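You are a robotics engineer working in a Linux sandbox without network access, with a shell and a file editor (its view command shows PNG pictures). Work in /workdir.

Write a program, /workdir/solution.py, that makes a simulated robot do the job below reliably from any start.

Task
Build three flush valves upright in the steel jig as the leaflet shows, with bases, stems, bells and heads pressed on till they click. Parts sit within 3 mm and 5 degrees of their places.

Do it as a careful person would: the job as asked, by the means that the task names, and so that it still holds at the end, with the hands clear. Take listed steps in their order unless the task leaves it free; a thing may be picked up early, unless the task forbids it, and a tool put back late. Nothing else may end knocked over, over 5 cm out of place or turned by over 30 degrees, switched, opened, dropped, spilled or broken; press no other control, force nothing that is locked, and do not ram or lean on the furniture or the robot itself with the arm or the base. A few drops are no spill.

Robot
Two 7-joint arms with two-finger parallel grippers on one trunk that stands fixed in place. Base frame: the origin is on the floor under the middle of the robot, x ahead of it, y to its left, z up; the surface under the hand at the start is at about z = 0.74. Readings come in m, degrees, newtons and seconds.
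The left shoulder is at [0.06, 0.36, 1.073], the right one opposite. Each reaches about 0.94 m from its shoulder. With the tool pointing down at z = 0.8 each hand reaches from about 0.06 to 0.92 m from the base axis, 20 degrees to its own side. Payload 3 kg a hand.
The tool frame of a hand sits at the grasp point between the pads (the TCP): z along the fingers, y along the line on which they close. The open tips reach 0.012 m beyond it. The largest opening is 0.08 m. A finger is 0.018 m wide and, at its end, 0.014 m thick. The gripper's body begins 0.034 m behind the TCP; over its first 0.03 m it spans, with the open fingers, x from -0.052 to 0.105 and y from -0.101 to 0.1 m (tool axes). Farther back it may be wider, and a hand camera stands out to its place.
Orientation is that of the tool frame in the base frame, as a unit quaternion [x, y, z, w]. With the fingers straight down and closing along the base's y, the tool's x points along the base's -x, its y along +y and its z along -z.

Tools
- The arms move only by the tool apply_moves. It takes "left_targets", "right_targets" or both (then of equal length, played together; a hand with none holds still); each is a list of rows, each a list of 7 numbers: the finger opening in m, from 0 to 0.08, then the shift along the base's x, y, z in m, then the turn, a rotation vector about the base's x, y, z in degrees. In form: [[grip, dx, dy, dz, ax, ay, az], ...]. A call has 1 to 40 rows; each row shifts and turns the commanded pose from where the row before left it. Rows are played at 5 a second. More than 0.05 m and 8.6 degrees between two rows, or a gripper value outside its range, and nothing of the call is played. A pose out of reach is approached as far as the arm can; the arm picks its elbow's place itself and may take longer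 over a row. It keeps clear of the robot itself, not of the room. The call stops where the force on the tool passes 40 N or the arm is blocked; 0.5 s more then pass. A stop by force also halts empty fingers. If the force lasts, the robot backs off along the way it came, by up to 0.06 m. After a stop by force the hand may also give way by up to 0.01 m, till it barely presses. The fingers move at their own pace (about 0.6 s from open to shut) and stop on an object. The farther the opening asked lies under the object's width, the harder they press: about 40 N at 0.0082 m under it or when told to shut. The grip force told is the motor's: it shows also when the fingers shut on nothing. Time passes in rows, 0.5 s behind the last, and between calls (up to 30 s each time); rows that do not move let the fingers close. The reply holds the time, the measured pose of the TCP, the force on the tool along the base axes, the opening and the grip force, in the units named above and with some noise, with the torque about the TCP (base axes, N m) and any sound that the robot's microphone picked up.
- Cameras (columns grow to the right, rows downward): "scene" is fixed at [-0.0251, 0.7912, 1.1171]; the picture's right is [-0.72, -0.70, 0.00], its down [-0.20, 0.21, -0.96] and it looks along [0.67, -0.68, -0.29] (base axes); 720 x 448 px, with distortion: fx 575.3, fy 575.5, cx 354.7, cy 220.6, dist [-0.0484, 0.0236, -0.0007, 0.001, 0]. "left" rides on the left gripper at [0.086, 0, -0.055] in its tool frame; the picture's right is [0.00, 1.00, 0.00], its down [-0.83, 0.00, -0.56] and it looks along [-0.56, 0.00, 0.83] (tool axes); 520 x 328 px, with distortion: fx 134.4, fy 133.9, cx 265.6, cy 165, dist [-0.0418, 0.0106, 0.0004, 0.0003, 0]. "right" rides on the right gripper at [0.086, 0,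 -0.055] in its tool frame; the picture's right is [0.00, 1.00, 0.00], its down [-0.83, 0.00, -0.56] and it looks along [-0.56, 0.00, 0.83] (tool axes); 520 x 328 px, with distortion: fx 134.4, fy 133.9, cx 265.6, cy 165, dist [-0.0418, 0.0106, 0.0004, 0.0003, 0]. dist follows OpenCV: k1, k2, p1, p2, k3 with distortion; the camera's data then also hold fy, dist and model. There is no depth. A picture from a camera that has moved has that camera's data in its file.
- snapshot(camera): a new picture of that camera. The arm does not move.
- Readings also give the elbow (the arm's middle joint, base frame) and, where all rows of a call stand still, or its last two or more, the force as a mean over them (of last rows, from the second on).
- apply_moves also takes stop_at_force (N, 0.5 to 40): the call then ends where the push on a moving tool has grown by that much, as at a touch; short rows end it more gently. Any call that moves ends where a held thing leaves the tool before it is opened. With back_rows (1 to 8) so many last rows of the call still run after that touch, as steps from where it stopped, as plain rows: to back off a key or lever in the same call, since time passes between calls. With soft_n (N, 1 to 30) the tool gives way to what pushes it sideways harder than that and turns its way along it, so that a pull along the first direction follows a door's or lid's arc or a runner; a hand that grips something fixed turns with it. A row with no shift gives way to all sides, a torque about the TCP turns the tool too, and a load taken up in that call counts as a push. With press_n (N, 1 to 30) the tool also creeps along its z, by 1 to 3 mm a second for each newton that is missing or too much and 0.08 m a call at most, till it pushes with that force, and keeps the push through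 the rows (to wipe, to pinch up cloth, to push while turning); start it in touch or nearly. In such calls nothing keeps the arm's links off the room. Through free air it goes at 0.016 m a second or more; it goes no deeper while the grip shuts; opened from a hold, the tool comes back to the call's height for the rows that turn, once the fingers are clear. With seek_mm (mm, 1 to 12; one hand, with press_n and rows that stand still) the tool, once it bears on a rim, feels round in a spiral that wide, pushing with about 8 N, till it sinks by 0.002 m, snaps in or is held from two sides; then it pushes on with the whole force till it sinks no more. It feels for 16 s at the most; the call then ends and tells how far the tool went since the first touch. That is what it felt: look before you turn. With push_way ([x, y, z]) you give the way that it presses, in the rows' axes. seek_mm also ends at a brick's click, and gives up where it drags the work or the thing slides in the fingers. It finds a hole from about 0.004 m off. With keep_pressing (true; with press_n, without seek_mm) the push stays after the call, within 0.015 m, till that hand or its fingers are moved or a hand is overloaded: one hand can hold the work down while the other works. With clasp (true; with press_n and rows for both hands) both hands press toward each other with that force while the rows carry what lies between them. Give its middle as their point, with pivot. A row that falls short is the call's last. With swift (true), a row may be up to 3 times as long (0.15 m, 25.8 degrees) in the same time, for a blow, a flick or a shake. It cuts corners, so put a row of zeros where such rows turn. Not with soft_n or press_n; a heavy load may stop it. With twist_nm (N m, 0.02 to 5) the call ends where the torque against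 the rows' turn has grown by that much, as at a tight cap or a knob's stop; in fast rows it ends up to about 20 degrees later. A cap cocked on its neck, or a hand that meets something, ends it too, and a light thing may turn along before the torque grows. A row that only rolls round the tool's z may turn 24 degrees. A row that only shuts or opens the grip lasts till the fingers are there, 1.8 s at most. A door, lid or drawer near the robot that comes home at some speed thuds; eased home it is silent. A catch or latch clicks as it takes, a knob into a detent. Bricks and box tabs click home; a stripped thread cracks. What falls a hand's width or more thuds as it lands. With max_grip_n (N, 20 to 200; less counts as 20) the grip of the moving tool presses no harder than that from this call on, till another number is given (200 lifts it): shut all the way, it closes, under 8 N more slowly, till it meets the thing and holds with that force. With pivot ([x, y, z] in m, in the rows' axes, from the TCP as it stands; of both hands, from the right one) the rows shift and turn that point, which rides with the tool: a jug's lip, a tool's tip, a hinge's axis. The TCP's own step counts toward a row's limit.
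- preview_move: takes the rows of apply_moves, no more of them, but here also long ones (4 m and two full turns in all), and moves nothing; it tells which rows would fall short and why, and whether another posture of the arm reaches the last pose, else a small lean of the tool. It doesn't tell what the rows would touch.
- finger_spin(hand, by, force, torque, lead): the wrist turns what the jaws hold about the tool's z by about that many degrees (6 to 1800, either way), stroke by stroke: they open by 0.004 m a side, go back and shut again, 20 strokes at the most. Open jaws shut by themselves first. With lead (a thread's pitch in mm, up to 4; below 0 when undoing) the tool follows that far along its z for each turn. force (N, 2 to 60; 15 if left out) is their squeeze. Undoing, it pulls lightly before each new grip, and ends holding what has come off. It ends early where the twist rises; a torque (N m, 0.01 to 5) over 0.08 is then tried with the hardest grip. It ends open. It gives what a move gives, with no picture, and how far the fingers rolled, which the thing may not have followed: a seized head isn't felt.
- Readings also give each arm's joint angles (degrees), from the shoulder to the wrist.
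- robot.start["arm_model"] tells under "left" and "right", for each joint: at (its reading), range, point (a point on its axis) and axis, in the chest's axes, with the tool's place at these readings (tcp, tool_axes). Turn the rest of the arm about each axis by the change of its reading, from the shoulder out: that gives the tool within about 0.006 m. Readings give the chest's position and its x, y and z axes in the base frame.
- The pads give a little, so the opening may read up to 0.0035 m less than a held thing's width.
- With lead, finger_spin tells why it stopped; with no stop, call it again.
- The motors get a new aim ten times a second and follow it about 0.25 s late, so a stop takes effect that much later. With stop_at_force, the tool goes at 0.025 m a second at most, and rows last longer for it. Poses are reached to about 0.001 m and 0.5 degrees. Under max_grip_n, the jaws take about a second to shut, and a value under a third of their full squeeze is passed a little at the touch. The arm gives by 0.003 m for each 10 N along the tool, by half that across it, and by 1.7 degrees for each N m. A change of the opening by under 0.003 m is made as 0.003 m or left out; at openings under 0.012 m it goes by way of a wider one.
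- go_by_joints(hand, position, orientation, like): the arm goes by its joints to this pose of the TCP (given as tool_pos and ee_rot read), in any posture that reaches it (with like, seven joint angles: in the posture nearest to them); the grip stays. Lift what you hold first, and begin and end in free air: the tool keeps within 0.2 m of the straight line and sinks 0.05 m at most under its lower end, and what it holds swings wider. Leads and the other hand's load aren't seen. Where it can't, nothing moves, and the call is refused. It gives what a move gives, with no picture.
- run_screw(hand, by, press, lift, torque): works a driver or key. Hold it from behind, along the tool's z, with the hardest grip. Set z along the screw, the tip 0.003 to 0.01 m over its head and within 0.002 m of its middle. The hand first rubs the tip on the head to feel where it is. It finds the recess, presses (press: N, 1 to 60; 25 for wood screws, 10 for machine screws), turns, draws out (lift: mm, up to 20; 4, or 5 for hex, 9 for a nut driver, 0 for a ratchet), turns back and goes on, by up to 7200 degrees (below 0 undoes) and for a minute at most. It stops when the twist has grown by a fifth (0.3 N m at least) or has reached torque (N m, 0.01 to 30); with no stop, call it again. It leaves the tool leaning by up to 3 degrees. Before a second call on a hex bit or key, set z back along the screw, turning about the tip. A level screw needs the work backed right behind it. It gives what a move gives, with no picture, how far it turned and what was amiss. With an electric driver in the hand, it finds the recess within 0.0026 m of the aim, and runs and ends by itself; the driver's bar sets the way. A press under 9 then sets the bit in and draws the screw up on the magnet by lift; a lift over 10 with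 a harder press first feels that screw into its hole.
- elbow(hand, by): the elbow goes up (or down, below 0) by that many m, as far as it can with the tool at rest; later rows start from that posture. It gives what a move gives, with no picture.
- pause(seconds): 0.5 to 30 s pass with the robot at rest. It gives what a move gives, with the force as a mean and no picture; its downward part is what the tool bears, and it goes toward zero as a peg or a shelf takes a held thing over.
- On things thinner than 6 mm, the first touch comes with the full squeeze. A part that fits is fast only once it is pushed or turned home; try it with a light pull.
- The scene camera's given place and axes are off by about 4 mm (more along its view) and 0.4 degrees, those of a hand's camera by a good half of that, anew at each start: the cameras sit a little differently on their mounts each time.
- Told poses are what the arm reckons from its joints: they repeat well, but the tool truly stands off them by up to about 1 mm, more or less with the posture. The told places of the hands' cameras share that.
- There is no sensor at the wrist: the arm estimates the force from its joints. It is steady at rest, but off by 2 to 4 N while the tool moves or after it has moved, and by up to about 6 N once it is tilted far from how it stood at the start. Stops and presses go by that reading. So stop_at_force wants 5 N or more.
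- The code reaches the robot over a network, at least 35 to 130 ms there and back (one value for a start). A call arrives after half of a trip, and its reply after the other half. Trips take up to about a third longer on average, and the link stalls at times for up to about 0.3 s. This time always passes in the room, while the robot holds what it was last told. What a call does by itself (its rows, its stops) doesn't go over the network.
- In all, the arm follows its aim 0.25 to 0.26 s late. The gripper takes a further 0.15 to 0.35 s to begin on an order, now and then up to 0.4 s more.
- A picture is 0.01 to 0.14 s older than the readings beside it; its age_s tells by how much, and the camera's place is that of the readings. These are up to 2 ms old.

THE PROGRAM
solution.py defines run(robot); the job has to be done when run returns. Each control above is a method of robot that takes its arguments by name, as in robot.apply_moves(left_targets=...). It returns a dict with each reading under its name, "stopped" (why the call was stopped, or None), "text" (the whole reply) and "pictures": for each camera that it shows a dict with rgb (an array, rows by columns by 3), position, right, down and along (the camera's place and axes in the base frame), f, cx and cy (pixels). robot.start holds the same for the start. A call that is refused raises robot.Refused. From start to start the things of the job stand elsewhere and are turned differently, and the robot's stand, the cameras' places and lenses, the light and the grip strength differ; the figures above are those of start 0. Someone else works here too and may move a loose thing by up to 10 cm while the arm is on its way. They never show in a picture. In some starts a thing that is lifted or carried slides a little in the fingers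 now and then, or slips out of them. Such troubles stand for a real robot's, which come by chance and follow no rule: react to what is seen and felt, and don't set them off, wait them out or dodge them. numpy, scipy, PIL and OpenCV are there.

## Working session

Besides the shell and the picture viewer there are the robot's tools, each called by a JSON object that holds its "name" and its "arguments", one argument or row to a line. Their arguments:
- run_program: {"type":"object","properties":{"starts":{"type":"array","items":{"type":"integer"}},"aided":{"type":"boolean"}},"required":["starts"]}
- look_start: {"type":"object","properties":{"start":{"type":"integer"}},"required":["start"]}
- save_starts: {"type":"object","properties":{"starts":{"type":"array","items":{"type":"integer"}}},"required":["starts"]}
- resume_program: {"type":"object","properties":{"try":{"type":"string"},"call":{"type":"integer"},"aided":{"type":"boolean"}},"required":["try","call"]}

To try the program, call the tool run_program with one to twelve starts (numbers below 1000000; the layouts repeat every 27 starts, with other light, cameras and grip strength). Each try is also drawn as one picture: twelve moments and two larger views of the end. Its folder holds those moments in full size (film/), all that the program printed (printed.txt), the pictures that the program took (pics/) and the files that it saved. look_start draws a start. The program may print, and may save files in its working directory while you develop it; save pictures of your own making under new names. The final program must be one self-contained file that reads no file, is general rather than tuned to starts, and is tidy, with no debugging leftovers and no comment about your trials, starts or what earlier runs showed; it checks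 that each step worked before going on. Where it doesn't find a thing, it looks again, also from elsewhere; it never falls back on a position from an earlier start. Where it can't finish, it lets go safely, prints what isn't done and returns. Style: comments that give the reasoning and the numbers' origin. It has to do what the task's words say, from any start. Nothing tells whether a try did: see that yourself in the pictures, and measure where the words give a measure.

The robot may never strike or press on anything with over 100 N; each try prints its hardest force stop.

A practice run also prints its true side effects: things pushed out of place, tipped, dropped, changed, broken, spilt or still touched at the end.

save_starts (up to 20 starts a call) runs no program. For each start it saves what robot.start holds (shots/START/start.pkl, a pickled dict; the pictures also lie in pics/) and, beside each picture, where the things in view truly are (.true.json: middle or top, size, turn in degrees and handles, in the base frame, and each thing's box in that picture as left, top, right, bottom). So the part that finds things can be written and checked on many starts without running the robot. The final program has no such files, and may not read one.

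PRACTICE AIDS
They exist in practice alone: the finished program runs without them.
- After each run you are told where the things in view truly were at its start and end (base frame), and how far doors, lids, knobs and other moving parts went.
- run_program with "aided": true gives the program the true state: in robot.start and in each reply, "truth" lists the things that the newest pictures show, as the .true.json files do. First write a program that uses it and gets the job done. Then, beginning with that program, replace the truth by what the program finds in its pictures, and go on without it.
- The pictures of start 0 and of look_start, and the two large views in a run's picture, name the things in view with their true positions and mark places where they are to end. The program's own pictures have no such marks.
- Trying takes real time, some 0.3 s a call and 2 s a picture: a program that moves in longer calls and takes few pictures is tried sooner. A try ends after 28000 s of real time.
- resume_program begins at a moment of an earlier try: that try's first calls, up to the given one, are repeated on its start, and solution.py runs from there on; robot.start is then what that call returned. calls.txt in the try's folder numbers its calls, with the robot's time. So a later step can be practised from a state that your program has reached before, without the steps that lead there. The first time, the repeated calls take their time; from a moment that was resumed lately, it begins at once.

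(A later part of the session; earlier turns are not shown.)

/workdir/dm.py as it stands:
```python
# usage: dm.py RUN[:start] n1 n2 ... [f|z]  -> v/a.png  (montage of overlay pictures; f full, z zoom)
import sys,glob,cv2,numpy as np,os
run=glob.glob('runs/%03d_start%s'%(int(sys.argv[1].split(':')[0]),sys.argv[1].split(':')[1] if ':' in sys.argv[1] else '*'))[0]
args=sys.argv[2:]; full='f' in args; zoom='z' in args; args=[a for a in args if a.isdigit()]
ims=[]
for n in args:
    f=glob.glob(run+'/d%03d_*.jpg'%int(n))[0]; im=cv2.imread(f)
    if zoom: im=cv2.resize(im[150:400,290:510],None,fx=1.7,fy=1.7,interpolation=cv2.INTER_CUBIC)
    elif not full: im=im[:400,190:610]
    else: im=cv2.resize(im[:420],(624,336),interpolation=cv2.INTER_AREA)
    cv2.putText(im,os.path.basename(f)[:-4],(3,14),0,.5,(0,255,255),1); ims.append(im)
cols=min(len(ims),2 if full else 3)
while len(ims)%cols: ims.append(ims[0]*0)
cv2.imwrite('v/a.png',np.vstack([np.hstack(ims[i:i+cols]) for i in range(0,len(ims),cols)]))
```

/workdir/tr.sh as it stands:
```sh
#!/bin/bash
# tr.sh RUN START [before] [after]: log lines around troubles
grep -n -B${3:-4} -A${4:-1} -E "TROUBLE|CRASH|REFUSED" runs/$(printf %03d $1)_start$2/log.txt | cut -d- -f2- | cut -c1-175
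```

{"name": "run_program", "arguments": {
  "starts": [145,122,123,124,125,126],
  "aided": true
}}

```text
start 145: the program ran to its end; ended at 947 s after 711 calls; force stops 0; side effects: none; picture: runs/041_start145/film.png
truly, at the start (base frame, m): outlet washer middle [0.509, 0.421, 0.759], turned -85.0 degrees; disc seal middle [0.61, 0.429, 0.76], turned -85.0 degrees; outlet washer middle [0.516, 0.325, 0.759], turned -85.0 degrees; disc seal middle [0.618, 0.333, 0.76], turned -85.0 degrees; outlet washer middle [0.524, 0.228, 0.759], turned -85.0 degrees; disc seal middle [0.626, 0.236, 0.76], turned -85.0 degrees; outlet base middle [0.716, 0.438, 0.787], turned -85.0 degrees; overflow stem middle [0.731, -0.213, 0.866], turned -90.0 degrees; valve bell middle [0.619, -0.213, 0.805], turned -90.0 degrees; lifting head middle [0.488, -0.079, 0.754], turned 167.0 degrees; outlet base middle [0.724, 0.341, 0.787], turned -60.0 degrees; overflow stem middle [0.856, -0.404, 0.78], turned 3.0 degrees; valve bell middle [0.619, -0.31, 0.805], turned -50.0 degrees; lifting head middle [0.447, -0.385, 0.758], turned -52.0 degrees; outlet base middle [0.731, 0.244, 0.787], turned -35.0 degrees; overflow stem middle [0.813, -0.312, 0.764], turned 167.0 degrees
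truly, at the end (base frame, m): outlet washer middle [0.64, 0.12, 0.801], turned -105.0 degrees; disc seal middle [0.64, 0.121, 0.812], turned -137.0 degrees; outlet washer middle [0.64, -0.099, 0.801], turned -176.0 degrees; disc seal middle [0.64, 0.008, 0.812], turned -64.0 degrees; outlet washer middle [0.64, 0.01, 0.801], turned -105.0 degrees; disc seal middle [0.641, -0.099, 0.812], turned -95.0 degrees; outlet base middle [0.64, 0.12, 0.797], turned -105.0 degrees; overflow stem middle [0.64, 0.121, 0.928], turned -74.0 degrees; valve bell middle [0.619, -0.213, 0.805], turned -90.0 degrees; lifting head middle [0.64, 0.104, 1.034], turned -90.0 degrees; outlet base middle [0.64, -0.099, 0.797], turned -140.0 degrees; overflow stem middle [0.856, -0.404, 0.78], turned -1.0 degrees; valve bell middle [0.64, 0.01, 0.89], turned -40.0 degrees; lifting head middle [0.447, -0.385, 0.758], turned -52.0 degrees; outlet base middle [0.64, 0.01, 0.797], turned -34.0 degrees; overflow stem middle [0.64, 0.009, 0.928], turned -125.0 degrees
Not this time: the stem does not come free.
A stem is wedged in the tray's wall, and was left there.
Valve 3 from the left lacks its stem, bell, head.

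start 122: the program ran to its end; ended at 1096 s after 800 calls; force stops 0; side effects: none; picture: runs/041_start122/film.png
truly, at the start (base frame, m): outlet washer middle [0.517, 0.327, 0.759], turned -90.0 degrees; disc seal middle [0.619, 0.327, 0.76], turned -90.0 degrees; outlet washer middle [0.517, 0.23, 0.759], turned -90.0 degrees; disc seal middle [0.619, 0.23, 0.76], turned -90.0 degrees; outlet washer middle [0.517, 0.133, 0.759], turned -90.0 degrees; disc seal middle [0.619, 0.133, 0.76], turned -90.0 degrees; outlet base middle [0.725, 0.327, 0.787], turned -90.0 degrees; overflow stem middle [0.817, -0.435, 0.765], turned -163.0 degrees; valve bell middle [0.51, -0.177, 0.776], turned 60.0 degrees; lifting head middle [0.491, -0.101, 0.754], turned 81.0 degrees; outlet base middle [0.725, 0.23, 0.787], turned -65.0 degrees; overflow stem middle [0.731, -0.41, 0.866], turned -90.0 degrees; valve bell middle [0.619, -0.41, 0.805], turned -50.0 degrees; lifting head middle [0.449, -0.407, 0.759], turned -76.0 degrees; outlet base middle [0.725, 0.133, 0.787], turned -40.0 degrees; overflow stem middle [0.77, -0.564, 0.763], turned -72.0 degrees
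truly, at the end (base frame, m): disc seal middle [0.641, 0.02, 0.812], turned -161.0 degrees; outlet base middle [0.641, 0.02, 0.797], turned -110.0 degrees; overflow stem middle [0.641, -0.09, 0.928], turned -49.0 degrees; valve bell middle [0.641, 0.02, 0.89], turned -96.0 degrees; lifting head middle [0.641, -0.106, 1.034], turned -91.0 degrees; outlet base middle [0.64, -0.09, 0.797], turned -64.0 degrees; overflow stem middle [0.641, 0.02, 0.928], turned -9.0 degrees; valve bell middle [0.64, -0.2, 0.89], turned -40.0 degrees; lifting head middle [0.64, -0.216, 1.034], turned -90.0 degrees; outlet base middle [0.64, -0.2, 0.797], turned -111.0 degrees; overflow stem middle [0.64, -0.199, 0.928], turned -24.0 degrees; valve bell middle [0.64, -0.09, 0.89], turned -168.0 degrees; lifting head middle [0.641, 0.004, 1.034], turned -90.0 degrees
Not this time: the stem lies otherwise than planned for.
All three valves are built.

start 123: the program ran to its end; ended at 1145 s after 799 calls; force stops 0; side effects: none; picture: runs/041_start123/film.png
truly, at the start (base frame, m): outlet washer middle [0.617, 0.477, 0.759], turned -90.0 degrees; disc seal middle [0.719, 0.477, 0.76], turned -90.0 degrees; outlet washer middle [0.617, 0.38, 0.759], turned -90.0 degrees; disc seal middle [0.719, 0.38, 0.76], turned -90.0 degrees; outlet washer middle [0.617, 0.283, 0.759], turned -90.0 degrees; disc seal middle [0.719, 0.283, 0.76], turned -90.0 degrees; outlet base middle [0.825, 0.477, 0.787], turned -90.0 degrees; overflow stem middle [0.831, -0.163, 0.866], turned -90.0 degrees; valve bell middle [0.719, -0.163, 0.805], turned -90.0 degrees; lifting head middle [0.583, -0.02, 0.754], turned -170.0 degrees; outlet base middle [0.825, 0.38, 0.787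], turned -65.0 degrees; overflow stem middle [0.934, -0.203, 0.764], turned 68.0 degrees; valve bell middle [0.719, -0.26, 0.805], turned -50.0 degrees; lifting head middle [0.609, -0.266, 0.76], turned -90.0 degrees; outlet base middle [0.825, 0.283, 0.787], turned -40.0 degrees; overflow stem middle [0.879, -0.398, 0.763], turned -153.0 degrees
truly, at the end (base frame, m): disc seal middle [0.74, 0.172, 0.812], turned -130.0 degrees; disc seal middle [0.74, -0.051, 0.812], turned -90.0 degrees; disc seal middle [0.741, 0.06, 0.812], turned -150.0 degrees; outlet base middle [0.739, -0.05, 0.797], turned -149.0 degrees; overflow stem middle [0.74, 0.172, 0.928], turned -90.0 degrees; valve bell middle [0.739, -0.05, 0.89], turned -79.0 degrees; lifting head middle [0.74, 0.155, 1.034], turned -89.0 degrees; outlet base middle [0.74, 0.06, 0.797], turned -115.0 degrees; overflow stem middle [0.74, -0.05, 0.928], turned -53.0 degrees; valve bell middle [0.74, 0.06, 0.89], turned -141.0 degrees; lifting head middle [0.741, 0.044, 1.034], turned -89.0 degrees; outlet base middle [0.739, 0.171, 0.797], turned -51.0 degrees; overflow stem middle [0.74, 0.06, 0.928], turned -89.0 degrees; valve bell middle [0.739, 0.171, 0.89], turned 168.0 degrees; lifting head middle [0.74, -0.066, 1.034], turned -90.0 degrees
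All three valves are built.

start 124: the program ran to its end; ended at 2229 s after 1580 calls; force stops 0; side effects: fv base1 on the floor; picture: runs/041_start124/film.png
truly, at the start (base frame, m): outlet washer middle [0.417, 0.377, 0.759], turned -90.0 degrees; disc seal middle [0.519, 0.377, 0.76], turned -90.0 degrees; outlet washer middle [0.417, 0.28, 0.759], turned -90.0 degrees; disc seal middle [0.519, 0.28, 0.76], turned -90.0 degrees; outlet washer middle [0.417, 0.183, 0.759], turned -90.0 degrees; disc seal middle [0.519, 0.183, 0.76], turned -90.0 degrees; outlet base middle [0.625, 0.377, 0.787], turned -90.0 degrees; overflow stem middle [0.631, -0.263, 0.866], turned -90.0 degrees; valve bell middle [0.519, -0.263, 0.805], turned -90.0 degrees; lifting head middle [0.357, -0.235, 0.76], turned 154.0 degrees; outlet base middle [0.625, 0.28, 0.787], turned -65.0 degrees; overflow stem middle [0.706, -0.342, 0.765], turned 166.0 degrees; valve bell middle [0.519, -0.36, 0.805], turned -50.0 degrees; lifting head middle [0.38, -0.356, 0.76], turned 56.0 degrees; outlet base middle [0.625, 0.183, 0.787], turned -40.0 degrees; overflow stem middle [0.68, -0.485, 0.763], turned -156.0 degrees
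truly, at the end (base frame, m): outlet washer middle [0.541, -0.041, 0.807], turned 140.0 degrees; disc seal middle [0.519, 0.377, 0.76], turned -90.0 degrees; outlet washer middle [0.539, -0.026, 0.804], turned -113.0 degrees; disc seal middle [0.519, 0.28, 0.76], turned -90.0 degrees; outlet washer middle [0.539, -0.15, 0.801], turned -130.0 degrees; disc seal middle [0.519, 0.183, 0.76], turned -90.0 degrees; overflow stem middle [0.631, -0.263, 0.866], turned -90.0 degrees; valve bell middle [0.519, -0.263, 0.805], turned -90.0 degrees; lifting head middle [0.357, -0.235, 0.76], turned 154.0 degrees; outlet base middle [0.541, 0.57, 0.782], turned -119.0 degrees; overflow stem middle [0.706, -0.342, 0.765], turned 166.0 degrees; valve bell middle [0.519, -0.36, 0.805], turned -50.0 degrees; lifting head middle [0.38, -0.356, 0.76], turned 56.0 degrees; outlet base middle [0.66, 0.479, 0.782], turned -14.0 degrees; overflow stem middle [0.68, -0.485, 0.763], turned -156.0 degrees; valve bell middle [0.519, -0.457, 0.805], turned -10.0 degrees
Not this time: the washer slipped out of the fingers.
Not this time: the base does not go home.
Not this time: the base does not go home.
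Not this time: the base does not go home.
Not this time: the base does not go home.
Not this time: the base slipped out of the fingers.
Valve 1 from the left lacks its washer, base, seal, stem, bell, head.
Valve 2 from the left lacks its base, seal, stem, bell, head.
Valve 3 from the left lacks its base, seal, stem, bell, head.

start 125: the program ran to its end; ended at 2043 s after 1373 calls; force stops 0; side effects: fv stem3 on the floor; picture: runs/041_start125/film.png
truly, at the start (base frame, m): outlet washer middle [0.616, 0.28, 0.759], turned -88.0 degrees; disc seal middle [0.718, 0.284, 0.76], turned -88.0 degrees; outlet washer middle [0.62, 0.183, 0.759], turned -88.0 degrees; disc seal middle [0.722, 0.187, 0.76], turned -88.0 degrees; outlet washer middle [0.624, 0.086, 0.759], turned -88.0 degrees; disc seal middle [0.726, 0.09, 0.76], turned -88.0 degrees; outlet base middle [0.824, 0.288, 0.787], turned -88.0 degrees; overflow stem middle [0.831, -0.363, 0.866], turned -90.0 degrees; valve bell middle [0.719, -0.363, 0.805], turned -90.0 degrees; lifting head middle [0.626, -0.358, 0.76], turned 100.0 degrees; outlet base middle [0.828, 0.191, 0.787], turned -63.0 degrees; overflow stem middle [0.831, -0.46, 0.866], turned -90.0 degrees; valve bell middle [0.719, -0.46, 0.805], turned -50.0 degrees; lifting head middle [0.535, -0.452, 0.757], turned 130.0 degrees; outlet base middle [0.832, 0.094, 0.787], turned -38.0 degrees; overflow stem middle [0.869, -0.577, 0.767], turned 131.0 degrees
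truly, at the end (base frame, m): outlet washer middle [0.741, -0.03, 0.801], turned 162.0 degrees; disc seal middle [0.74, -0.029, 0.812], turned -170.0 degrees; outlet washer middle [0.74, -0.14, 0.801], turned -98.0 degrees; disc seal middle [0.74, -0.14, 0.812], turned -87.0 degrees; outlet washer middle [0.741, -0.249, 0.801], turned -125.0 degrees; disc seal middle [0.741, -0.249, 0.812], turned -148.0 degrees; outlet base middle [0.741, -0.03, 0.797], turned -98.0 degrees; overflow stem middle [0.74, -0.029, 0.928], turned -82.0 degrees; valve bell middle [0.719, -0.363, 0.805], turned -90.0 degrees; lifting head middle [0.626, -0.358, 0.76], turned 100.0 degrees; outlet base middle [0.74, -0.14, 0.797], turned -113.0 degrees; overflow stem middle [0.74, -0.14, 0.928], turned -100.0 degrees; valve bell middle [0.74, -0.14, 0.89], turned -30.0 degrees; lifting head middle [0.74, -0.046, 1.034], turned -90.0 degrees; outlet base middle [0.741, -0.249, 0.797], turned -101.0 degrees; overflow stem middle [0.523, 0.188, 0.024], turned -158.0 degrees
Not this time: the washer slipped out of the fingers.
Not this time: the washer did not come between the fingers.
Not this time: the stem is not where it was.
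Valve 3 from the left lacks its stem, bell, head.

start 126: the program ran to its end; ended at 1247 s after 854 calls; force stops 0; side effects: none; picture: runs/041_start126/film.png
truly, at the start (base frame, m): outlet washer middle [0.567, 0.427, 0.759], turned -90.0 degrees; disc seal middle [0.669, 0.427, 0.76], turned -90.0 degrees; outlet washer middle [0.567, 0.33, 0.759], turned -90.0 degrees; disc seal middle [0.669, 0.33, 0.76], turned -90.0 degrees; outlet washer middle [0.567, 0.233, 0.759], turned -90.0 degrees; disc seal middle [0.669, 0.233, 0.76], turned -90.0 degrees; outlet base middle [0.775, 0.427, 0.787], turned -90.0 degrees; overflow stem middle [0.781, -0.213, 0.866], turned -90.0 degrees; valve bell middle [0.669, -0.213, 0.805], turned -90.0 degrees; lifting head middle [0.578, -0.066, 0.754], turned 136.0 degrees; outlet base middle [0.775, 0.33, 0.787], turned -65.0 degrees; overflow stem middle [0.876, -0.322, 0.766], turned 48.0 degrees; valve bell middle [0.669, -0.31, 0.805], turned -50.0 degrees; lifting head middle [0.503, -0.202, 0.759], turned -14.0 degrees; outlet base middle [0.775, 0.233, 0.787], turned -40.0 degrees; overflow stem middle [0.787, -0.449, 0.763], turned -33.0 degrees
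truly, at the end (base frame, m): disc seal middle [0.69, 0.12, 0.812], turned -151.0 degrees; disc seal middle [0.69, 0.009, 0.812], turned -141.0 degrees; disc seal middle [0.691, -0.1, 0.812], turned -140.0 degrees; outlet base middle [0.691, -0.1, 0.797], turned -169.0 degrees; overflow stem middle [0.69, 0.12, 0.928], turned -62.0 degrees; valve bell middle [0.691, -0.1, 0.89], turned -80.0 degrees; lifting head middle [0.69, -0.116, 1.034], turned -92.0 degrees; outlet base middle [0.691, 0.01, 0.797], turned -85.0 degrees; overflow stem middle [0.69, 0.01, 0.928], turned -122.0 degrees; valve bell middle [0.691, 0.01, 0.89], turned -130.0 degrees; lifting head middle [0.689, 0.104, 1.034], turned -91.0 degrees; outlet base middle [0.69, 0.121, 0.797], turned -40.0 degrees; overflow stem middle [0.691, -0.1, 0.928], turned -60.0 degrees; valve bell middle [0.69, 0.121, 0.89], turned -98.0 degrees; lifting head middle [0.691, -0.006, 1.034], turned -89.0 degrees
Not this time: the head is not where it was.
Not this time: the head slipped out of the fingers.
All three valves are built.
```

```bash
cd /workdir; grep weight runs/041_start145/log.txt; sed -n 1,75p runs/041_start124/log.txt | cut -c1-165
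```

```text
587 weight 2.5
25 furniture left mat sup 0.75/416 [-4.7 -0.5 -0.2]
77 furniture right mat sup 0.82/633 [ 0. -0. -0.]
131 survey [] 18 jig [540.3 -40.8] [ 0.6 -0.4 -0.1 -0.2 -0.4 -0.2] [ 0.3 -0.4  0.1 -0.3 -0.1  0.3]
131 plan ----- washer right h13 p0 cost 0.4  [417.2 183.3 757.6] call 77 real 180 s
148 seen #1 washer sup 0.58 0.58/51 [ 0.2 -0.7 -0.   0.  -0.  -0. ] err[ 0.4 -0.4 -1.4]/0 
151 seen #2 washer sup 0.67 0.65/57 [ 0.3 -0.4  0.   0.  -0.  -0. ] err[ 0.5 -0.1 -1.4]/0 
159 grip gap 63.4 8.4 [-0.9  0.3  0.2  0.4 -0.1 -0.2] [-0.5 -0.4 -0.3]
162 held #3 washer sup 0.73/66 [ 0.1  0.8 -0.7 -0.1  0.2  0. ] err[ 0.5 -0.7 -0.1]/0 L  
167 held #4 washer sup 0.77/66 [-0.1  0.1 -0.1 -0.  -0.   0. ] err[ 0.5 -0.3 -0. ]/0  
172 held #5 washer sup 0.76/66 [-0.   0.  -0.1 -0.  -0.2  0. ] err[ 0.3  0.  -0.8]/0  
172 sight sup 0.70/115 [-0.6  0.5]  | held [ 0.1  0.1 -0.1  0.  -0.1  0. ] err[ 0.2  0.  -0.7]/0
175 above washer [-0.5 -0.9 12.1] F [0.6 1.3 0.2] 
177 touch washer [-0.8 -0.7  2. ] F [ 0.3 -0.1  0.9] STOP
191 inspect #6 washer sup 0.72/101 [-0.5 -0.2 -0.6] tilt 0.0 err[ 0.5 -0.8 -0.9]/0
191 plan ----- washer right h13 p0 cost 0.6  [417.3 280.1 758.2] call 120 real 233 s
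196 seen #7 washer sup 0.57 0.57/52 [ 0.4 -0.8 -0.1  0.  -0.  -0. ] err[ 0.7 -0.8 -0.9]/0 
199 seen #8 washer sup 0.65 0.63/58 [ 0.5 -0.7 -0.1  0.  -0.  -0. ] err[ 0.8 -0.7 -0.9]/0 
207 grip gap 63.1 6.9 [ 0.5  0.3  0.2  0.1 -0.2  0. ] [0.  1.1 1.3]
210 held #9 washer sup 0.75/67 [-0.3 -0.1 -0.4  0.1 -0.2  0. ] err[ 0.3 -0.4 -1. ]/0  
214 STOPPED go_by_joints stopped (right hand): the held thing left the tool; the commanded pose is now the measured one
214 trouble TROUBLE the washer slipped out of the fingers call 139 [539.4 -26.1 838.2]
247 check seal sup 0.85/230 moved 3.1 err[ 1.5 -1.  -1.2]/0
247 found #10 washer sup 0.55/288 [538.6 -39.6 802. ] tilt 12 err[ -0.4 -21.6  -1. ]/0
263 plan ----- washer left h13 p0 cost 1.5  [417.3 376.9 758.3] call 168 real 294 s
275 seen #11 washer sup 0.50 0.50/51 [-0.   0.3 -0.   0.   0.   0. ] err[ 0.3  0.2 -0.7]/0 
278 seen #12 washer sup 0.57 0.57/57 [ 0.4  0.4 -0.   0.   0.   0. ] err[ 0.7  0.2 -0.7]/0 
286 grip gap 63.1 7.0 [-0.5 -0.2 -0.3 -0.2  0.2 -0.4] [0.2 0.9 0.5]
289 held #13 washer sup 0.72/67 [-0.2  0.  -0.1 -0.   0.2 -0. ] err[ 1.2  0.3 -0.6]/0  
294 held #14 washer sup 0.68/67 [-0.9 -1.   0.2  0.5  0.2  0. ] err[-1.3 -1.6 -0.7]/0 L  
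297 held #15 washer sup 0.57/67 [-0.1  0.  -0.1 -0.   0.   0. ] err[-1.8 -0.7 -0.3]/0  
297 sight sup 0.54/163 [-1.8  0.5]  | held [-0.1  0.  -0.  -0.1  0.2  0. ] err[-1.9 -0.8 -0.3]/0
300 above washer [ 0.  -0.  11.3] F [ 0.5 -0.1 -0.9] 
302 touch washer [-0.3 -0.   7.8] F [ 0.4 -0.1  1. ] STOP
314 inspect #16 washer sup 0.59/131 [-0.5  0.1  7.7] tilt 11.5 err[-0.4 -0.1  1.6]/10
345 found #17 washer sup 0.37/67 [544.8 -35.4 759.2] tilt 0 err[  4.8   5.6 -47.8]/10
374 found #18 washer sup 0.54/52 [ 541.6 -146.   756.5] tilt 8 err[  2.6   4.  -44.5]/0
374 plan none
409 furniture right mat sup 0.82/599 [ 0.3 -0.1 -0. ]
409 check washer sup 0.35/37 moved 3.4 err[  2.2   2.8 -44.3]/0
409 plan none
437 furniture right mat sup 0.82/600 [ 0.1 -0.1  0. ]
437 check washer sup 0.31/36 moved 2.7 err[  2.3   2.7 -43.9]/0
437 plan none
472 furniture left mat sup 0.62/722 [1.  0.2 0. ]
472 check base sup 0.62/734 moved 3.2 err[-0.3  1.3  1.5]/0
500 furniture left mat sup 0.63/670 [ 0.3  0.3 -0. ]
500 check base sup 0.61/684 moved 4.1 err[-0.4  2.   1.6]/0
527 furniture left mat sup 0.63/671 [-0.3 -1.4 -0.1]
527 plan ----- base left h88 p0 cost 0.3  [625.5 280.1 787.5] call 352 real 492 s
532 seen #19 base sup 0.64 0.64/131 [-0.7 -0.  -0.1  0.  -0.  -0. ] err[-0.2  0.   0.4]/0 
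535 seen #20 base sup 0.67 0.64/128 [-0.7 -0.  -0.2  0.  -0.  -0. ] err[-0.2  0.   0.3]/0 
547 grip gap 66.2 36.0 [-0.6 -0.4 -0.2  0.   0.1  0.4] [-0.4  0.6 -0.4]
550 held #21 base sup 0.48/124 [-0.2 -0.2  0.4  0.1 -0.2  0. ] err[ 0.1 -0.4 -0.3]/0  
554 held #22 base sup 0.51/123 [-1.3 -1.5  0.7  0.4 -0.3  0. ] err[-1.  -0.7 -0.8]/0 L *0.42@2 
558 held #23 base sup 0.49/124 [ 0.1 -0.   0.1 -0.  -0.  -0. ] err[-1.6 -1.3 -0.8]/1  
558 sight sup 0.58/139 [-1.6  0.6]  | held [-0.2  0.1  0.1 -0.3 -0.  -0. ] err[-1.8 -1.4 -0.9]/1
561 above base [ 0.  -0.1 55.6] F [ 1.1  0.1 -0.6] 
562 touch base [ 0.2 -0.8 47.9] F [ 0.7 -0.9  0.9] STOP
563 touch base [ 0.3 -0.5 47.8] F [ 0.4 -0.5  0.6] STOP
581 post dist 214 along -0.54
583 held #24 base sup 0.41/228 [-0.5  0.3 -0.1 -0.1 -0.1 -0. ] err[-2.  -1.3 -1.4]/1 0.38@3 0.41@3 W
583 sight sup 0.61/333 [-1.3  0.4]  | held [ 0.3  0.3 -0.2 -0.2  0.2 -0. ] err[-1.7 -1.2 -1.2]/1 [-1.2  2.8 -0.5]
587 above base [ 0.5  0.3 56.5] F [0.7 1.5 0.1] 
589 touch base [ 0.5  0.  47.7] F [-0.7  0.5  1.5] STOP
590 touch base [-0.   0.2 47.6] F [0.8 1.4 0.7] STOP
593 held #25 base sup 0.41/227 [ 1.9 -0.   0.3  0.   1.2 -0. ] err[-1.5 -1.  -1.6]/2 0.38@3 0.41@4 0.39@2 W
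593 sight sup 0.59/331 [-1.1  0.4]  | held [ 0.5 -0.2 -0.1  0.1  0.5 -0. ] err[-1.6 -0.8 -1.5]/2 [-1.1  2.6 -0.7]
597 above base [ 2.7  0.5 55.5] F [ 0.1 -0.3 -0.9] 
599 touch base [ 2.9 -0.1 48.1] F [0.9 0.3 0.7] STOP
600 touch base [ 3.4 -0.1 48.2] F [-0.7  0.2  1.2] STOP
603 held #26 base sup 0.40/229 [ 2.  -0.   0.   0.   1.3 -0. ] err[-0.8 -1.7 -1.3]/2 0.38@3 0.39@4 0.39@5 W
603 sight sup 0.58/328 [-1.2  0.4]  | held [ 0.9 -0.5 -0.3  0.3  0.9 -0. ] err[-1.  -1.4 -1. ]/2 [-1.2  2.6 -0.6]
607 above base [-2.7 -0.3 56.3] F [ 1.5  0.7 -0.9] 
608 touch base [-2.5 -0.8 55.5] F [-0.1  0.1  0.4] STOP
612 held #27 base sup 0.38/232 [ 0.9 -0.1 -0.2  0.   0.6  0. ] err[-1.4 -1.6 -1.7]/1 0.38@4 0.37@5 0.38@4 W
```

```bash
cd /workdir && grep -n -E "plan|TROUBLE|found|inspect|check" runs/041_start124/log.txt | sed -n '18,60p' | cut -d: -f2- | cut -c1-150; echo; ./tr.sh 41 125 5 9 | cut -c1-160; ./tr.sh 41 126 3 4 | cut -c1-160
```

```text
527 plan ----- base left h88 p0 cost 0.3  [625.5 280.1 787.5] call 352 real 492 s
629 trouble TROUBLE the base does not go home call 443 [540.4 -41.2 904.2]
684 check washer sup 0.43/36 moved 3.2 err[  1.6   4.9 -45.8]/0
684 plan ----- base left h89 p0 cost 0.5  [625.3 376.7 788. ] call 483 real 723 s
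763 trouble TROUBLE the base does not go home call 557 [539.1 -42.2 909.4]
818 check washer sup 0.39/46 moved 4.8 err[  1.3   4.5 -45.2]/0
818 plan ----- base left h89 p0 cost 0.3  [625.7 182.8 787. ] call 596 real 912 s
912 trouble TROUBLE the base does not go home call 688 [539.  -40.7 904. ]
969 check washer sup 0.41/45 moved 2.8 err[  1.9   4.2 -45.4]/0
969 plan ----- base left h88 p0 cost 0.4  [540.6 569.1 781.4] call 728 real 1135 s
1060 trouble TROUBLE the base does not go home call 813 [539.9 -42.2 903.9]
1118 check washer sup 0.32/47 moved 2.6 err[  2.2   5.5 -45.5]/0
1118 plan ----- base left h88 p0 cost 0.5  [389.9 -61.3 781.5] call 853 real 1348 s
1189 trouble TROUBLE the base slipped out of the fingers call 921 [539.7 -38.2 908.2]
1230 check washer sup 0.46/42 moved 6.7 err[ -0.3   5.  -45.9]/0
1230 found #84 base sup 0.34/286 [764.4  24.8 780.6] tilt 86 
1261 found #85 base sup 0.39/577 [533.1 -32.2 774.8] tilt 9 
1289 found #86 base sup 0.37/464 [540.4 -32.1 773.7] tilt 3 
1321 found #87 base sup 0.37/392 [539.2  71.3 789.6] tilt 175 
1349 check stem sup 0.73/538 moved 3.7 err[-0.  -2.6 -2.1]/93
1349 check washer sup 0.59/15 moved 5.9 err[  2.2  -0.9 -47.7]/0
1349 found #88 base sup 0.36/242 [ 725.3 -110.   780.3] tilt 95 
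1384 found #89 base sup 0.37/177 [547.9  77.8 776.3] tilt 175 
1413 found #90 base sup 0.36/477 [ 752.9 -125.   779.6] tilt 72 
1449 check seal sup 0.77/236 moved 3.5 err[-0.2  1.3  0.6]/0
1449 check base sup 0.64/772 moved 3.3 err[-1.7  0.6  1.3]/0
1575 check washer sup 0.51/16 moved 4.9 err[  2.7   0.6 -44.4]/0
1575 found #91 base sup 0.47/585 [536.3 -34.4 774.1] tilt 5 
1575 plan none
1643 check seal sup 0.80/233 moved 3.2 err[0.  1.2 0.5]/0
1643 check base sup 0.63/773 moved 3.3 err[-1.7  0.7  1.2]/0
1674 check seal sup 0.82/237 moved 3.3 err[-0.4 -0.3  0.6]/0
1674 check washer sup 0.48/33 moved 2.4 err[  2.3   3.7 -46. ]/0
1674 check base sup 0.39/567 moved 7.8 
1674 found #92 base sup 0.38/617 [533.8 -32.6 775.1] tilt 5 
1705 check washer sup 0.39/41 moved 7.9 err[ -0.8   5.  -46. ]/0
1705 found #93 base sup 0.37/615 [534.2 -32.4 775.2] tilt 5 
1736 found #94 base sup 0.37/598 [534.5 -32.7 774.7] tilt 3 
1762 found #95 base sup 0.36/231 [542.7 -37.7 777.9] tilt 176 
1791 check stem sup 0.72/537 moved 4.5 err[ 0.2 -2.6 -2.7]/93
1791 check washer sup 0.62/17 moved 5.8 err[  2.1  -0.6 -47.4]/0
1791 found #96 base sup 0.32/566 [ 537.4 -160.2  776.2] tilt 7 
1826 found #97 base sup 0.37/399 [539.6  71.7 789.5] tilt 176 

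155 seen #1 washer sup 0.48 0.48/50 [0.4 0.1 0.  0.  0.  0. ] err[ 0.2 -0.1 -0.2]/0 0.45@2 0.45@2
159 seen #2 washer sup 0.56 0.54/57 [0.5 0.5 0.  0.  0.  0. ] err[ 0.3  0.3 -0.2]/0 
166 grip gap 63.0 9.6 [-1.1 -0.   0.6 -0.2 -0.4 -0. ] [0.3 0.2 1.2]
169 held #3 washer sup 0.63/66 [-0.5  0.1 -0.5 -0.   0.1 -0. ] err[1.4 0.8 0. ]/0  
172 STOPPED go_by_joints stopped (right hand): the held thing left the tool; the commanded pose is now the measured one
251.9  876.1]
199 furniture right mat sup 0.73/483 [-0.2  0.5 -0. ]
199 found #4 washer sup 0.70/288 [ 740.5 -252.3  801.9] tilt 1 err[ 0.5 -0.3 -0.1]/3
211 inspect #5 washer sup 0.60/122 [-1.7 -2.5  3.8] tilt 0.0 err[-1.2 -0.4  3.3]/3
211 plan ----- washer right h13 p0 cost 0.4  [ 738.8 -252.4  805.3] call 130 real 255 s
216 seen #6 washer sup 0.59 0.59/65 [ 3.2 -2.1 -0.6  0.  -0.  -0. ] err[ 2.  -2.4  2.7]/3 L *0.42@4
218 seen #7 washer sup 0.60 0.54/72 [ 3.2 -1.9 -1.   0.  -0.  -0. ] err[ 2.1 -2.3  2.3]/3 L *0.45@3
225 grip gap 61.1 0.9 [-0.1  0.1  0.4  0.1  0.2 -0.4] [0.1 0.  0.8]
254.2  814.7]
252 furniture right mat sup 0.72/486 [-0.1  0.1  0. ]
252 found #8 washer sup 0.69/283 [ 741.3 -250.3  800. ] tilt 2 err[ 0.3  0.7 -1. ]/0
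266 inspect #9 washer sup 0.70/97 [ 0.9 -0.8 -1.2] tilt 0.0 err[ 0.4  0.5 -0.6]/0
266 plan ----- washer right h13 p0 cost 0.7  [619.7 182.6 759. ] call 172 real 301 s
271 seen #10 washer sup 0.49 0.49/50 [ 0.5  0.1  0.   0.  -0.  -0. ] err[ 0.2 -0.2  0. ]/0 
273 seen #11 washer sup 0.54 0.50/56 [ 0.6  0.2  0.   0.  -0.  -0. ] err[ 0.3 -0.2  0. ]/0 
281 grip gap 63.1 13.2 [-0.   0.5  0.1 -0.2 -0.3  0.3] [0.5 0.4 2. ]
284 held #12 washer sup 0.70/67 [-0.6  0.6  0.1 -0.2  0.4 -0. ] err[1.1 0.1 0.3]/0 L  
287 held #13 washer sup 0.70/68 [-0.   0.1  0.  -0.   0.2 -0. ] err[ 1.4 -0.2  0.2]/1  
-
892 held #77 stem sup 0.54/101 [-0.1  0.  -0.  -0.   0.  -0. ] err[ 0.1 -1.4  0.2]/96  
897 touch stem [ 0.9  0.5 -0.5] F [-0.2 -1.   2.3] STOP
901 placed #78 stem sup 0.57/123 [-13.3  -0.3  -0.2   0.1  -0.2   1.9] err[ 1.2 -1.2 -0.8]/96
901 plan ----- stem right h119 p-89 cost 1.1  [ 581.2 -131.2  763.2] call 675 real 1209 s
909 seen #79 stem sup 0.02 0.02/124 [-0.  0.  0.  0.  0. -0.]  0.02@2 0.03@5
138.1  848.9]
910 HEARD apply  thud
940 found #80 stem sup 0.26/512 [ 740.4 -250.5  931.6] tilt 0 
970 found #81 stem sup 0.22/558 [ 740.1 -275.8  925.1] tilt 12 
1012 furniture left mat sup 0.75/1223 [ 1.7 -0.3  0.2]
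1042 furniture right mat sup 0.76/814 [ 0.3 -0.6  0.1]
1042 found #82 stem sup 0.29/548 [ 739.2 -249.9  931.8] tilt 0 
1074 found #83 stem sup 0.45/159 [ 941.5 -238.3  760.2] tilt 96 
1104 found #84 stem sup 0.35/107 [1002.6  -29.7  777.5] tilt 76 
1136 found #85 stem sup 0.30/102 [1088.9 -245.8  795.8] tilt 112 
1003 press head [ 0.1 -0.9  0.1] F [0.  1.4 3.2] STOP
1006 plan ----- head right h17 p0 cost 1.2  [ 554.8 -538.2  754. ] call 691 real 1443 s
1015 seen #94 head sup 0.06 0.06/109 [ 0.1 -0.1 -0.  -0.  -0.  -0.1]  0.09@15 0.06@2 0.13@14
528.3  816.2]
1041 found #95 head sup 0.79/555 [ 572.8 -597.3  754.7] tilt 0 
1041 plan ----- head right h17 p0 cost 1.2  [ 572.8 -597.3  754.7] call 717 real 1476 s
1055 seen #96 head sup 0.67 0.67/109 [ 0.1 -0.2 -0.  -0.  -0.  -0.5]  
1058 seen #97 head sup 0.69 0.65/107 [ 0.2 -0.3 -0.  -0.  -0.  -0.5]  
1066 grip gap 31.3 39.1 [-0.2  0.6  0.2 -0.2  0.1 -0.1] [-0.6  1.3  1.8]
1069 held #98 head sup 0.64/73 [-0.  -0.1 -0.1  0.   0.1 -0.4]   
1071 STOPPED go_by_joints stopped (right hand): the held thing left the tool; the commanded pose is now the measured one
702.5  814.2]
1098 found #99 head sup 0.77/576 [ 575.8 -665.6  754.9] tilt 0 
1098 plan ----- head right h17 p0 cost 1.3  [ 575.8 -665.6  754.9] call 759 real 1529 s
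1109 seen #100 head sup 0.65 0.65/108 [ 0.  -0.1 -0.  -0.  -0.  -0.1]  
1112 seen #101 head sup 0.70 0.69/105 [-0.1 -0.2 -0.  -0.  -0.1 -0.1]  
```

```bash
cd /workdir && for f in runs/0{27,29,30,34,36,41}_start*/log.txt; do grep -A3 " placed .* stem" $f | grep -E "placed|seen|found" | head -6 | sed "s|^|${f:5:12} |" | cut -c1-130; done | head -50; sed -n '/^8[4-9][0-9] /p' runs/041_start125/log.txt | cut -c1-150 | tail -12; python dm.py 41:125 77 78 79 f
```

```text
027_start0/l 568 placed #72 stem sup 0.67/112 [-1.2 -0.6  0.1 -0.2 -0.2 -0. ] err[-0.4  0.8  0.1]/0
027_start0/l 574 seen #73 stem sup 0.72 0.72/93 [ 0.9 -1.7 -0.9 -0.2 -0.4  0. ] err[ 1.3 -0.6 -0.3]/98
027_start0/l 576 seen #74 stem sup 0.73 0.68/91 [ 1.2 -1.7 -0.6 -0.2 -0.4 -0. ] err[ 1.6 -0.6 -0.1]/98
027_start0/l 736 placed #96 stem sup 0.40/105 [-0.3 -1.   0.2  0.1  0.1 -1.4] err[ 1.6  0.2 -3.8]/96
027_start0/l 815 placed #104 stem sup 0.66/83 [-0.5  0.1  0.   0.1 -0.1 -0. ] err[0.2 1.9 0. ]/0
027_start0/l 833 seen #105 stem sup 0.65 0.65/111 [ 1.2 -0.5 -1.1 -0.1 -0.5 -0.2] err[ 1.  -0.  -0.2]/96
027_start15/ 466 placed #65 stem sup 0.69/83 [ 1.1  1.8 -0.1 -0.1 -0.1  0. ] err[ 1.3  4.  -0.1]/0
027_start15/ 473 seen #66 stem sup 0.59 0.59/111 [-2.9 -0.8 -0.4 -0.1  0.3 -0.4] err[-4.  -1.7 -0.5]/96
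027_start15/ 474 seen #67 stem sup 0.61 0.58/111 [-3.4 -1.1  0.  -0.1  0.3 -0.4] err[-4.5 -1.9 -0.1]/96 NB stem 0.25/86
027_start15/ 545 placed #77 stem sup 0.52/101 [ 0.8  0.1 -0.   0.2  0.1 -0. ] err[ 0.4  1.6 -0. ]/0
027_start15/ 553 seen #78 stem sup 0.52 0.52/108 [-0.1  1.8  0.3 -0.2  0.1 -0.3] err[-0.5  1.   3.6]/95
027_start15/ 554 seen #79 stem sup 0.55 0.55/107 [ 0.6  1.6  0.5 -0.3  0.1 -0.1] err[-0.2  0.9  3.6]/95
027_start23/ 431 placed #62 stem sup 0.61/84 [-0.6  1.2  0.   0.1  0.2  0. ] err[-0.5  0.1  0. ]/0
027_start23/ 442 seen #63 stem sup 0.74 0.74/121 [-0.2 -0.1 -0.3  0.  -0.2  0.2] err[0.1 1.3 0.9]/96 NB bell 0.21/81
027_start23/ 443 seen #64 stem sup 0.77 0.73/122 [-0.  -0.1 -0.3  0.  -0.3  0.1] err[0.3 1.2 1. ]/96 NB bell 0.22/84
027_start23/ 463 placed #67 stem sup 0.27/121 [ 0.2  0.3  0.8  0.3 -0.1  0.9] err[-5.4  0.9  0.1]/96
027_start23/ 483 found #68 stem sup 0.62/773 [ 618.3 -662.8  763.4] tilt 95 err[ 0.3  0.2 -0.6]/96
027_start23/ 522 placed #75 stem sup 0.68/85 [ 0.5  1.5  0.4  0.6  0.2 -0. ] err[-0.7  0.4  0.4]/0
027_start9/l 463 placed #60 stem sup 0.57/109 [ 0.7 -1.   0.1 -0.3  0.2  0. ] err[-0.6  0.3  0.1]/0
027_start9/l 468 seen #61 stem sup 0.60 0.60/86 [-0.9 -1.4 -0.6 -0.3  0.1  0.1] err[-0.9 -1.  -0.9]/96
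027_start9/l 470 seen #62 stem sup 0.65 0.61/87 [-0.8 -1.7 -1.5 -0.7  0.1  0. ] err[-0.9 -1.4 -0.9]/96
027_start9/l 500 placed #67 stem sup 0.61/85 [-1.7  1.8  0.1 -0.  -0.1  0. ] err[-0.6  1.5  0.1]/0
027_start9/l 511 seen #68 stem sup 0.66 0.66/135 [ 1.8  0.5  0.5 -0.   0.2 -0. ] err[0.4 1.  0.2]/96
027_start9/l 513 seen #69 stem sup 0.68 0.64/127 [ 1.8  0.4  0.9 -0.   0.3  0. ] err[0.3 1.  0.3]/96
029_start15/ 931 placed #90 stem sup 0.56/121 [ 7.1 -0.1  1.   0.   0.1 -1.3] err[-2.1 -0.4  1.3]/96
029_start15/ 944 seen #91 stem sup 0.68 0.68/126 [ 1.2  1.2 -0.   0.3 -0.   0. ] err[-0.8  0.8  0.7]/96 0.64@3 0.66@2 0.68@3
029_start15/ 947 seen #92 stem sup 0.72 0.68/107 [ 1.3  1.3 -0.8  0.  -0.   0. ] err[-0.8  0.9  0.5]/96 0.70@2 0.69@3 0.72@2
030_start121 775 placed #76 stem sup 0.42/105 [-8.6 -4.3 -0.3 -0.  -0.1  0.7] err[-0.5 -1.4  1.2]/96
030_start121 783 seen #77 stem sup 0.67 0.67/117 [ 1.   0.2  0.  -0.   0.  -0.2] err[ 0.1 -1.1  1.3]/96 
030_start121 785 seen #78 stem sup 0.70 0.67/115 [ 1.2  0.2 -0.  -0.   0.  -0.2] err[ 0.3 -1.2  1.3]/96 0.71@2 0.71@2 0.71@2
030_start131 670 placed #64 stem sup 0.55/123 [-12.   -1.7  -0.1   0.1  -0.2  -1.8] err[-1.4  2.2 -0.1]/96
030_start131 677 seen #65 stem sup 0.58 0.58/114 [ 0.1 -0.3  0.   0.  -0.  -0.2] err[-1.   2.  -0.1]/96 
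030_start131 680 seen #66 stem sup 0.65 0.66/114 [ 0.1 -0.3 -0.   0.  -0.  -0.2] err[-1.   2.  -0.1]/96 
030_start132 731 placed #69 stem sup 0.67/102 [-10.1  -2.8  -0.8  -0.2  -0.1   1.4] err[-0.6 -0.5  0.7]/96
030_start132 737 seen #70 stem sup 0.73 0.73/128 [ 0.4  0.5 -0.1 -0.   0.  -0. ] err[-0.3 -0.   0.7]/96 
030_start132 740 seen #71 stem sup 0.77 0.76/128 [ 0.2  0.9 -0.  -0.   0.  -0. ] err[-0.5  0.4  0.7]/96 
036_start117 790 placed #68 stem sup 0.64/131 [-0.8 -0.  -0.1  0.  -0.1 -1. ] err[0.3 0.2 0.2]/96
036_start117 800 seen #69 stem sup 0.71 0.71/123 [-0.2 -0.2  0.  -0.  -0.  -0.1] err[ 0.4 -0.   0.2]/96 
036_start117 803 seen #70 stem sup 0.72 0.67/119 [-0.4 -0.1 -0.  -0.  -0.  -0.2] err[0.3 0.1 0.2]/96 
036_start119 726 placed #69 stem sup 0.23/125 [ 3.3  3.9  0.1 -0.1  0.1 -1.1] err[-16.8 -15.7  -0.1]/96
036_start119 752 found #70 stem sup 0.49/758 [ 783.6 -334.7  762.7] tilt 95 err[ 0.6  0.3 -1.3]/96
041_start123 710 placed #68 stem sup 0.54/122 [ 1.3  3.6 -0.  -0.   0.1  0.8] err[-1.6  1.7  0.2]/96
041_start123 716 seen #69 stem sup 0.56 0.56/123 [ 0.6  0.2  0.   0.  -0.  -0.2] err[-0.7  2.2  0.3]/96 
041_start123 719 seen #70 stem sup 0.61 0.61/112 [ 0.7  0.2 -0.   0.   0.  -0.2] err[-0.6  2.2  0.3]/96 0.63@2 0.63@2 0.63@2
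041_start125 901 placed #78 stem sup 0.57/123 [-13.3  -0.3  -0.2   0.1  -0.2   1.9] err[ 1.2 -1.2 -0.8]/96
041_start125 909 seen #79 stem sup 0.02 0.02/124 [-0.  0.  0.  0.  0. -0.]  0.02@2 0.03@5
041_start145 640 placed #65 stem sup 0.70/93 [15.6 -1.3  0.6  0.   0.3 -2.7] err[0.3 0.1 0.1]/96
041_start145 647 seen #66 stem sup 0.69 0.69/109 [-0.   0.1 -0.  -0.   0.  -0.1] err[0.2 0.2 0.1]/96 
041_start145 650 seen #67 stem sup 0.68 0.61/110 [ 0.1  0.1 -0.  -0.   0.  -0.1] err[0.2 0.2 0.1]/96 
841 above stem [-0.3 -0.4 10.4] F [ 1.2 -1.6  2.5] 
844 touch stem [0.4 0.4 1.9] F [ 0.3 -0.8  3.1] STOP
848 HEARD apply  snap
848 press stem [1.2 0.5 0.4] F [ 0.8 -1.7  4.3] STOP
856 plan ----- stem right h55 p-89E cost 4.2 ASIDE to [ 590.2 -131.5] [ 870.  -578.1  767.3] call 646 real 1134 s
870 seen #74 stem sup 0.65 0.65/118 [-0.7  0.5  0.1 -0.   0.  -0.1] err[ 0.5 -0.8  0.4]/98 
873 seen #75 stem sup 0.68 0.64/115 [-0.9  0.5  0.3 -0.   0.  -0.1] err[ 0.4 -0.9  0.5]/98 
881 grip gap 61.2 34.2 [-0.2 -0.8  0.7  0.1  0.1 -0.2] [1.1 0.4 2.1]
885 held #76 stem sup 0.60/101 [-0.2  0.  -0.2 -0.   0.   0. ] err[1.4 0.7 0.1]/97 0.63@2 0.63@2 0.63@2 
892 held #77 stem sup 0.54/101 [-0.1  0.  -0.  -0.   0.  -0. ] err[ 0.1 -1.4  0.2]/96  
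897 touch stem [ 0.9  0.5 -0.5] F [-0.2 -1.   2.3] STOP
```

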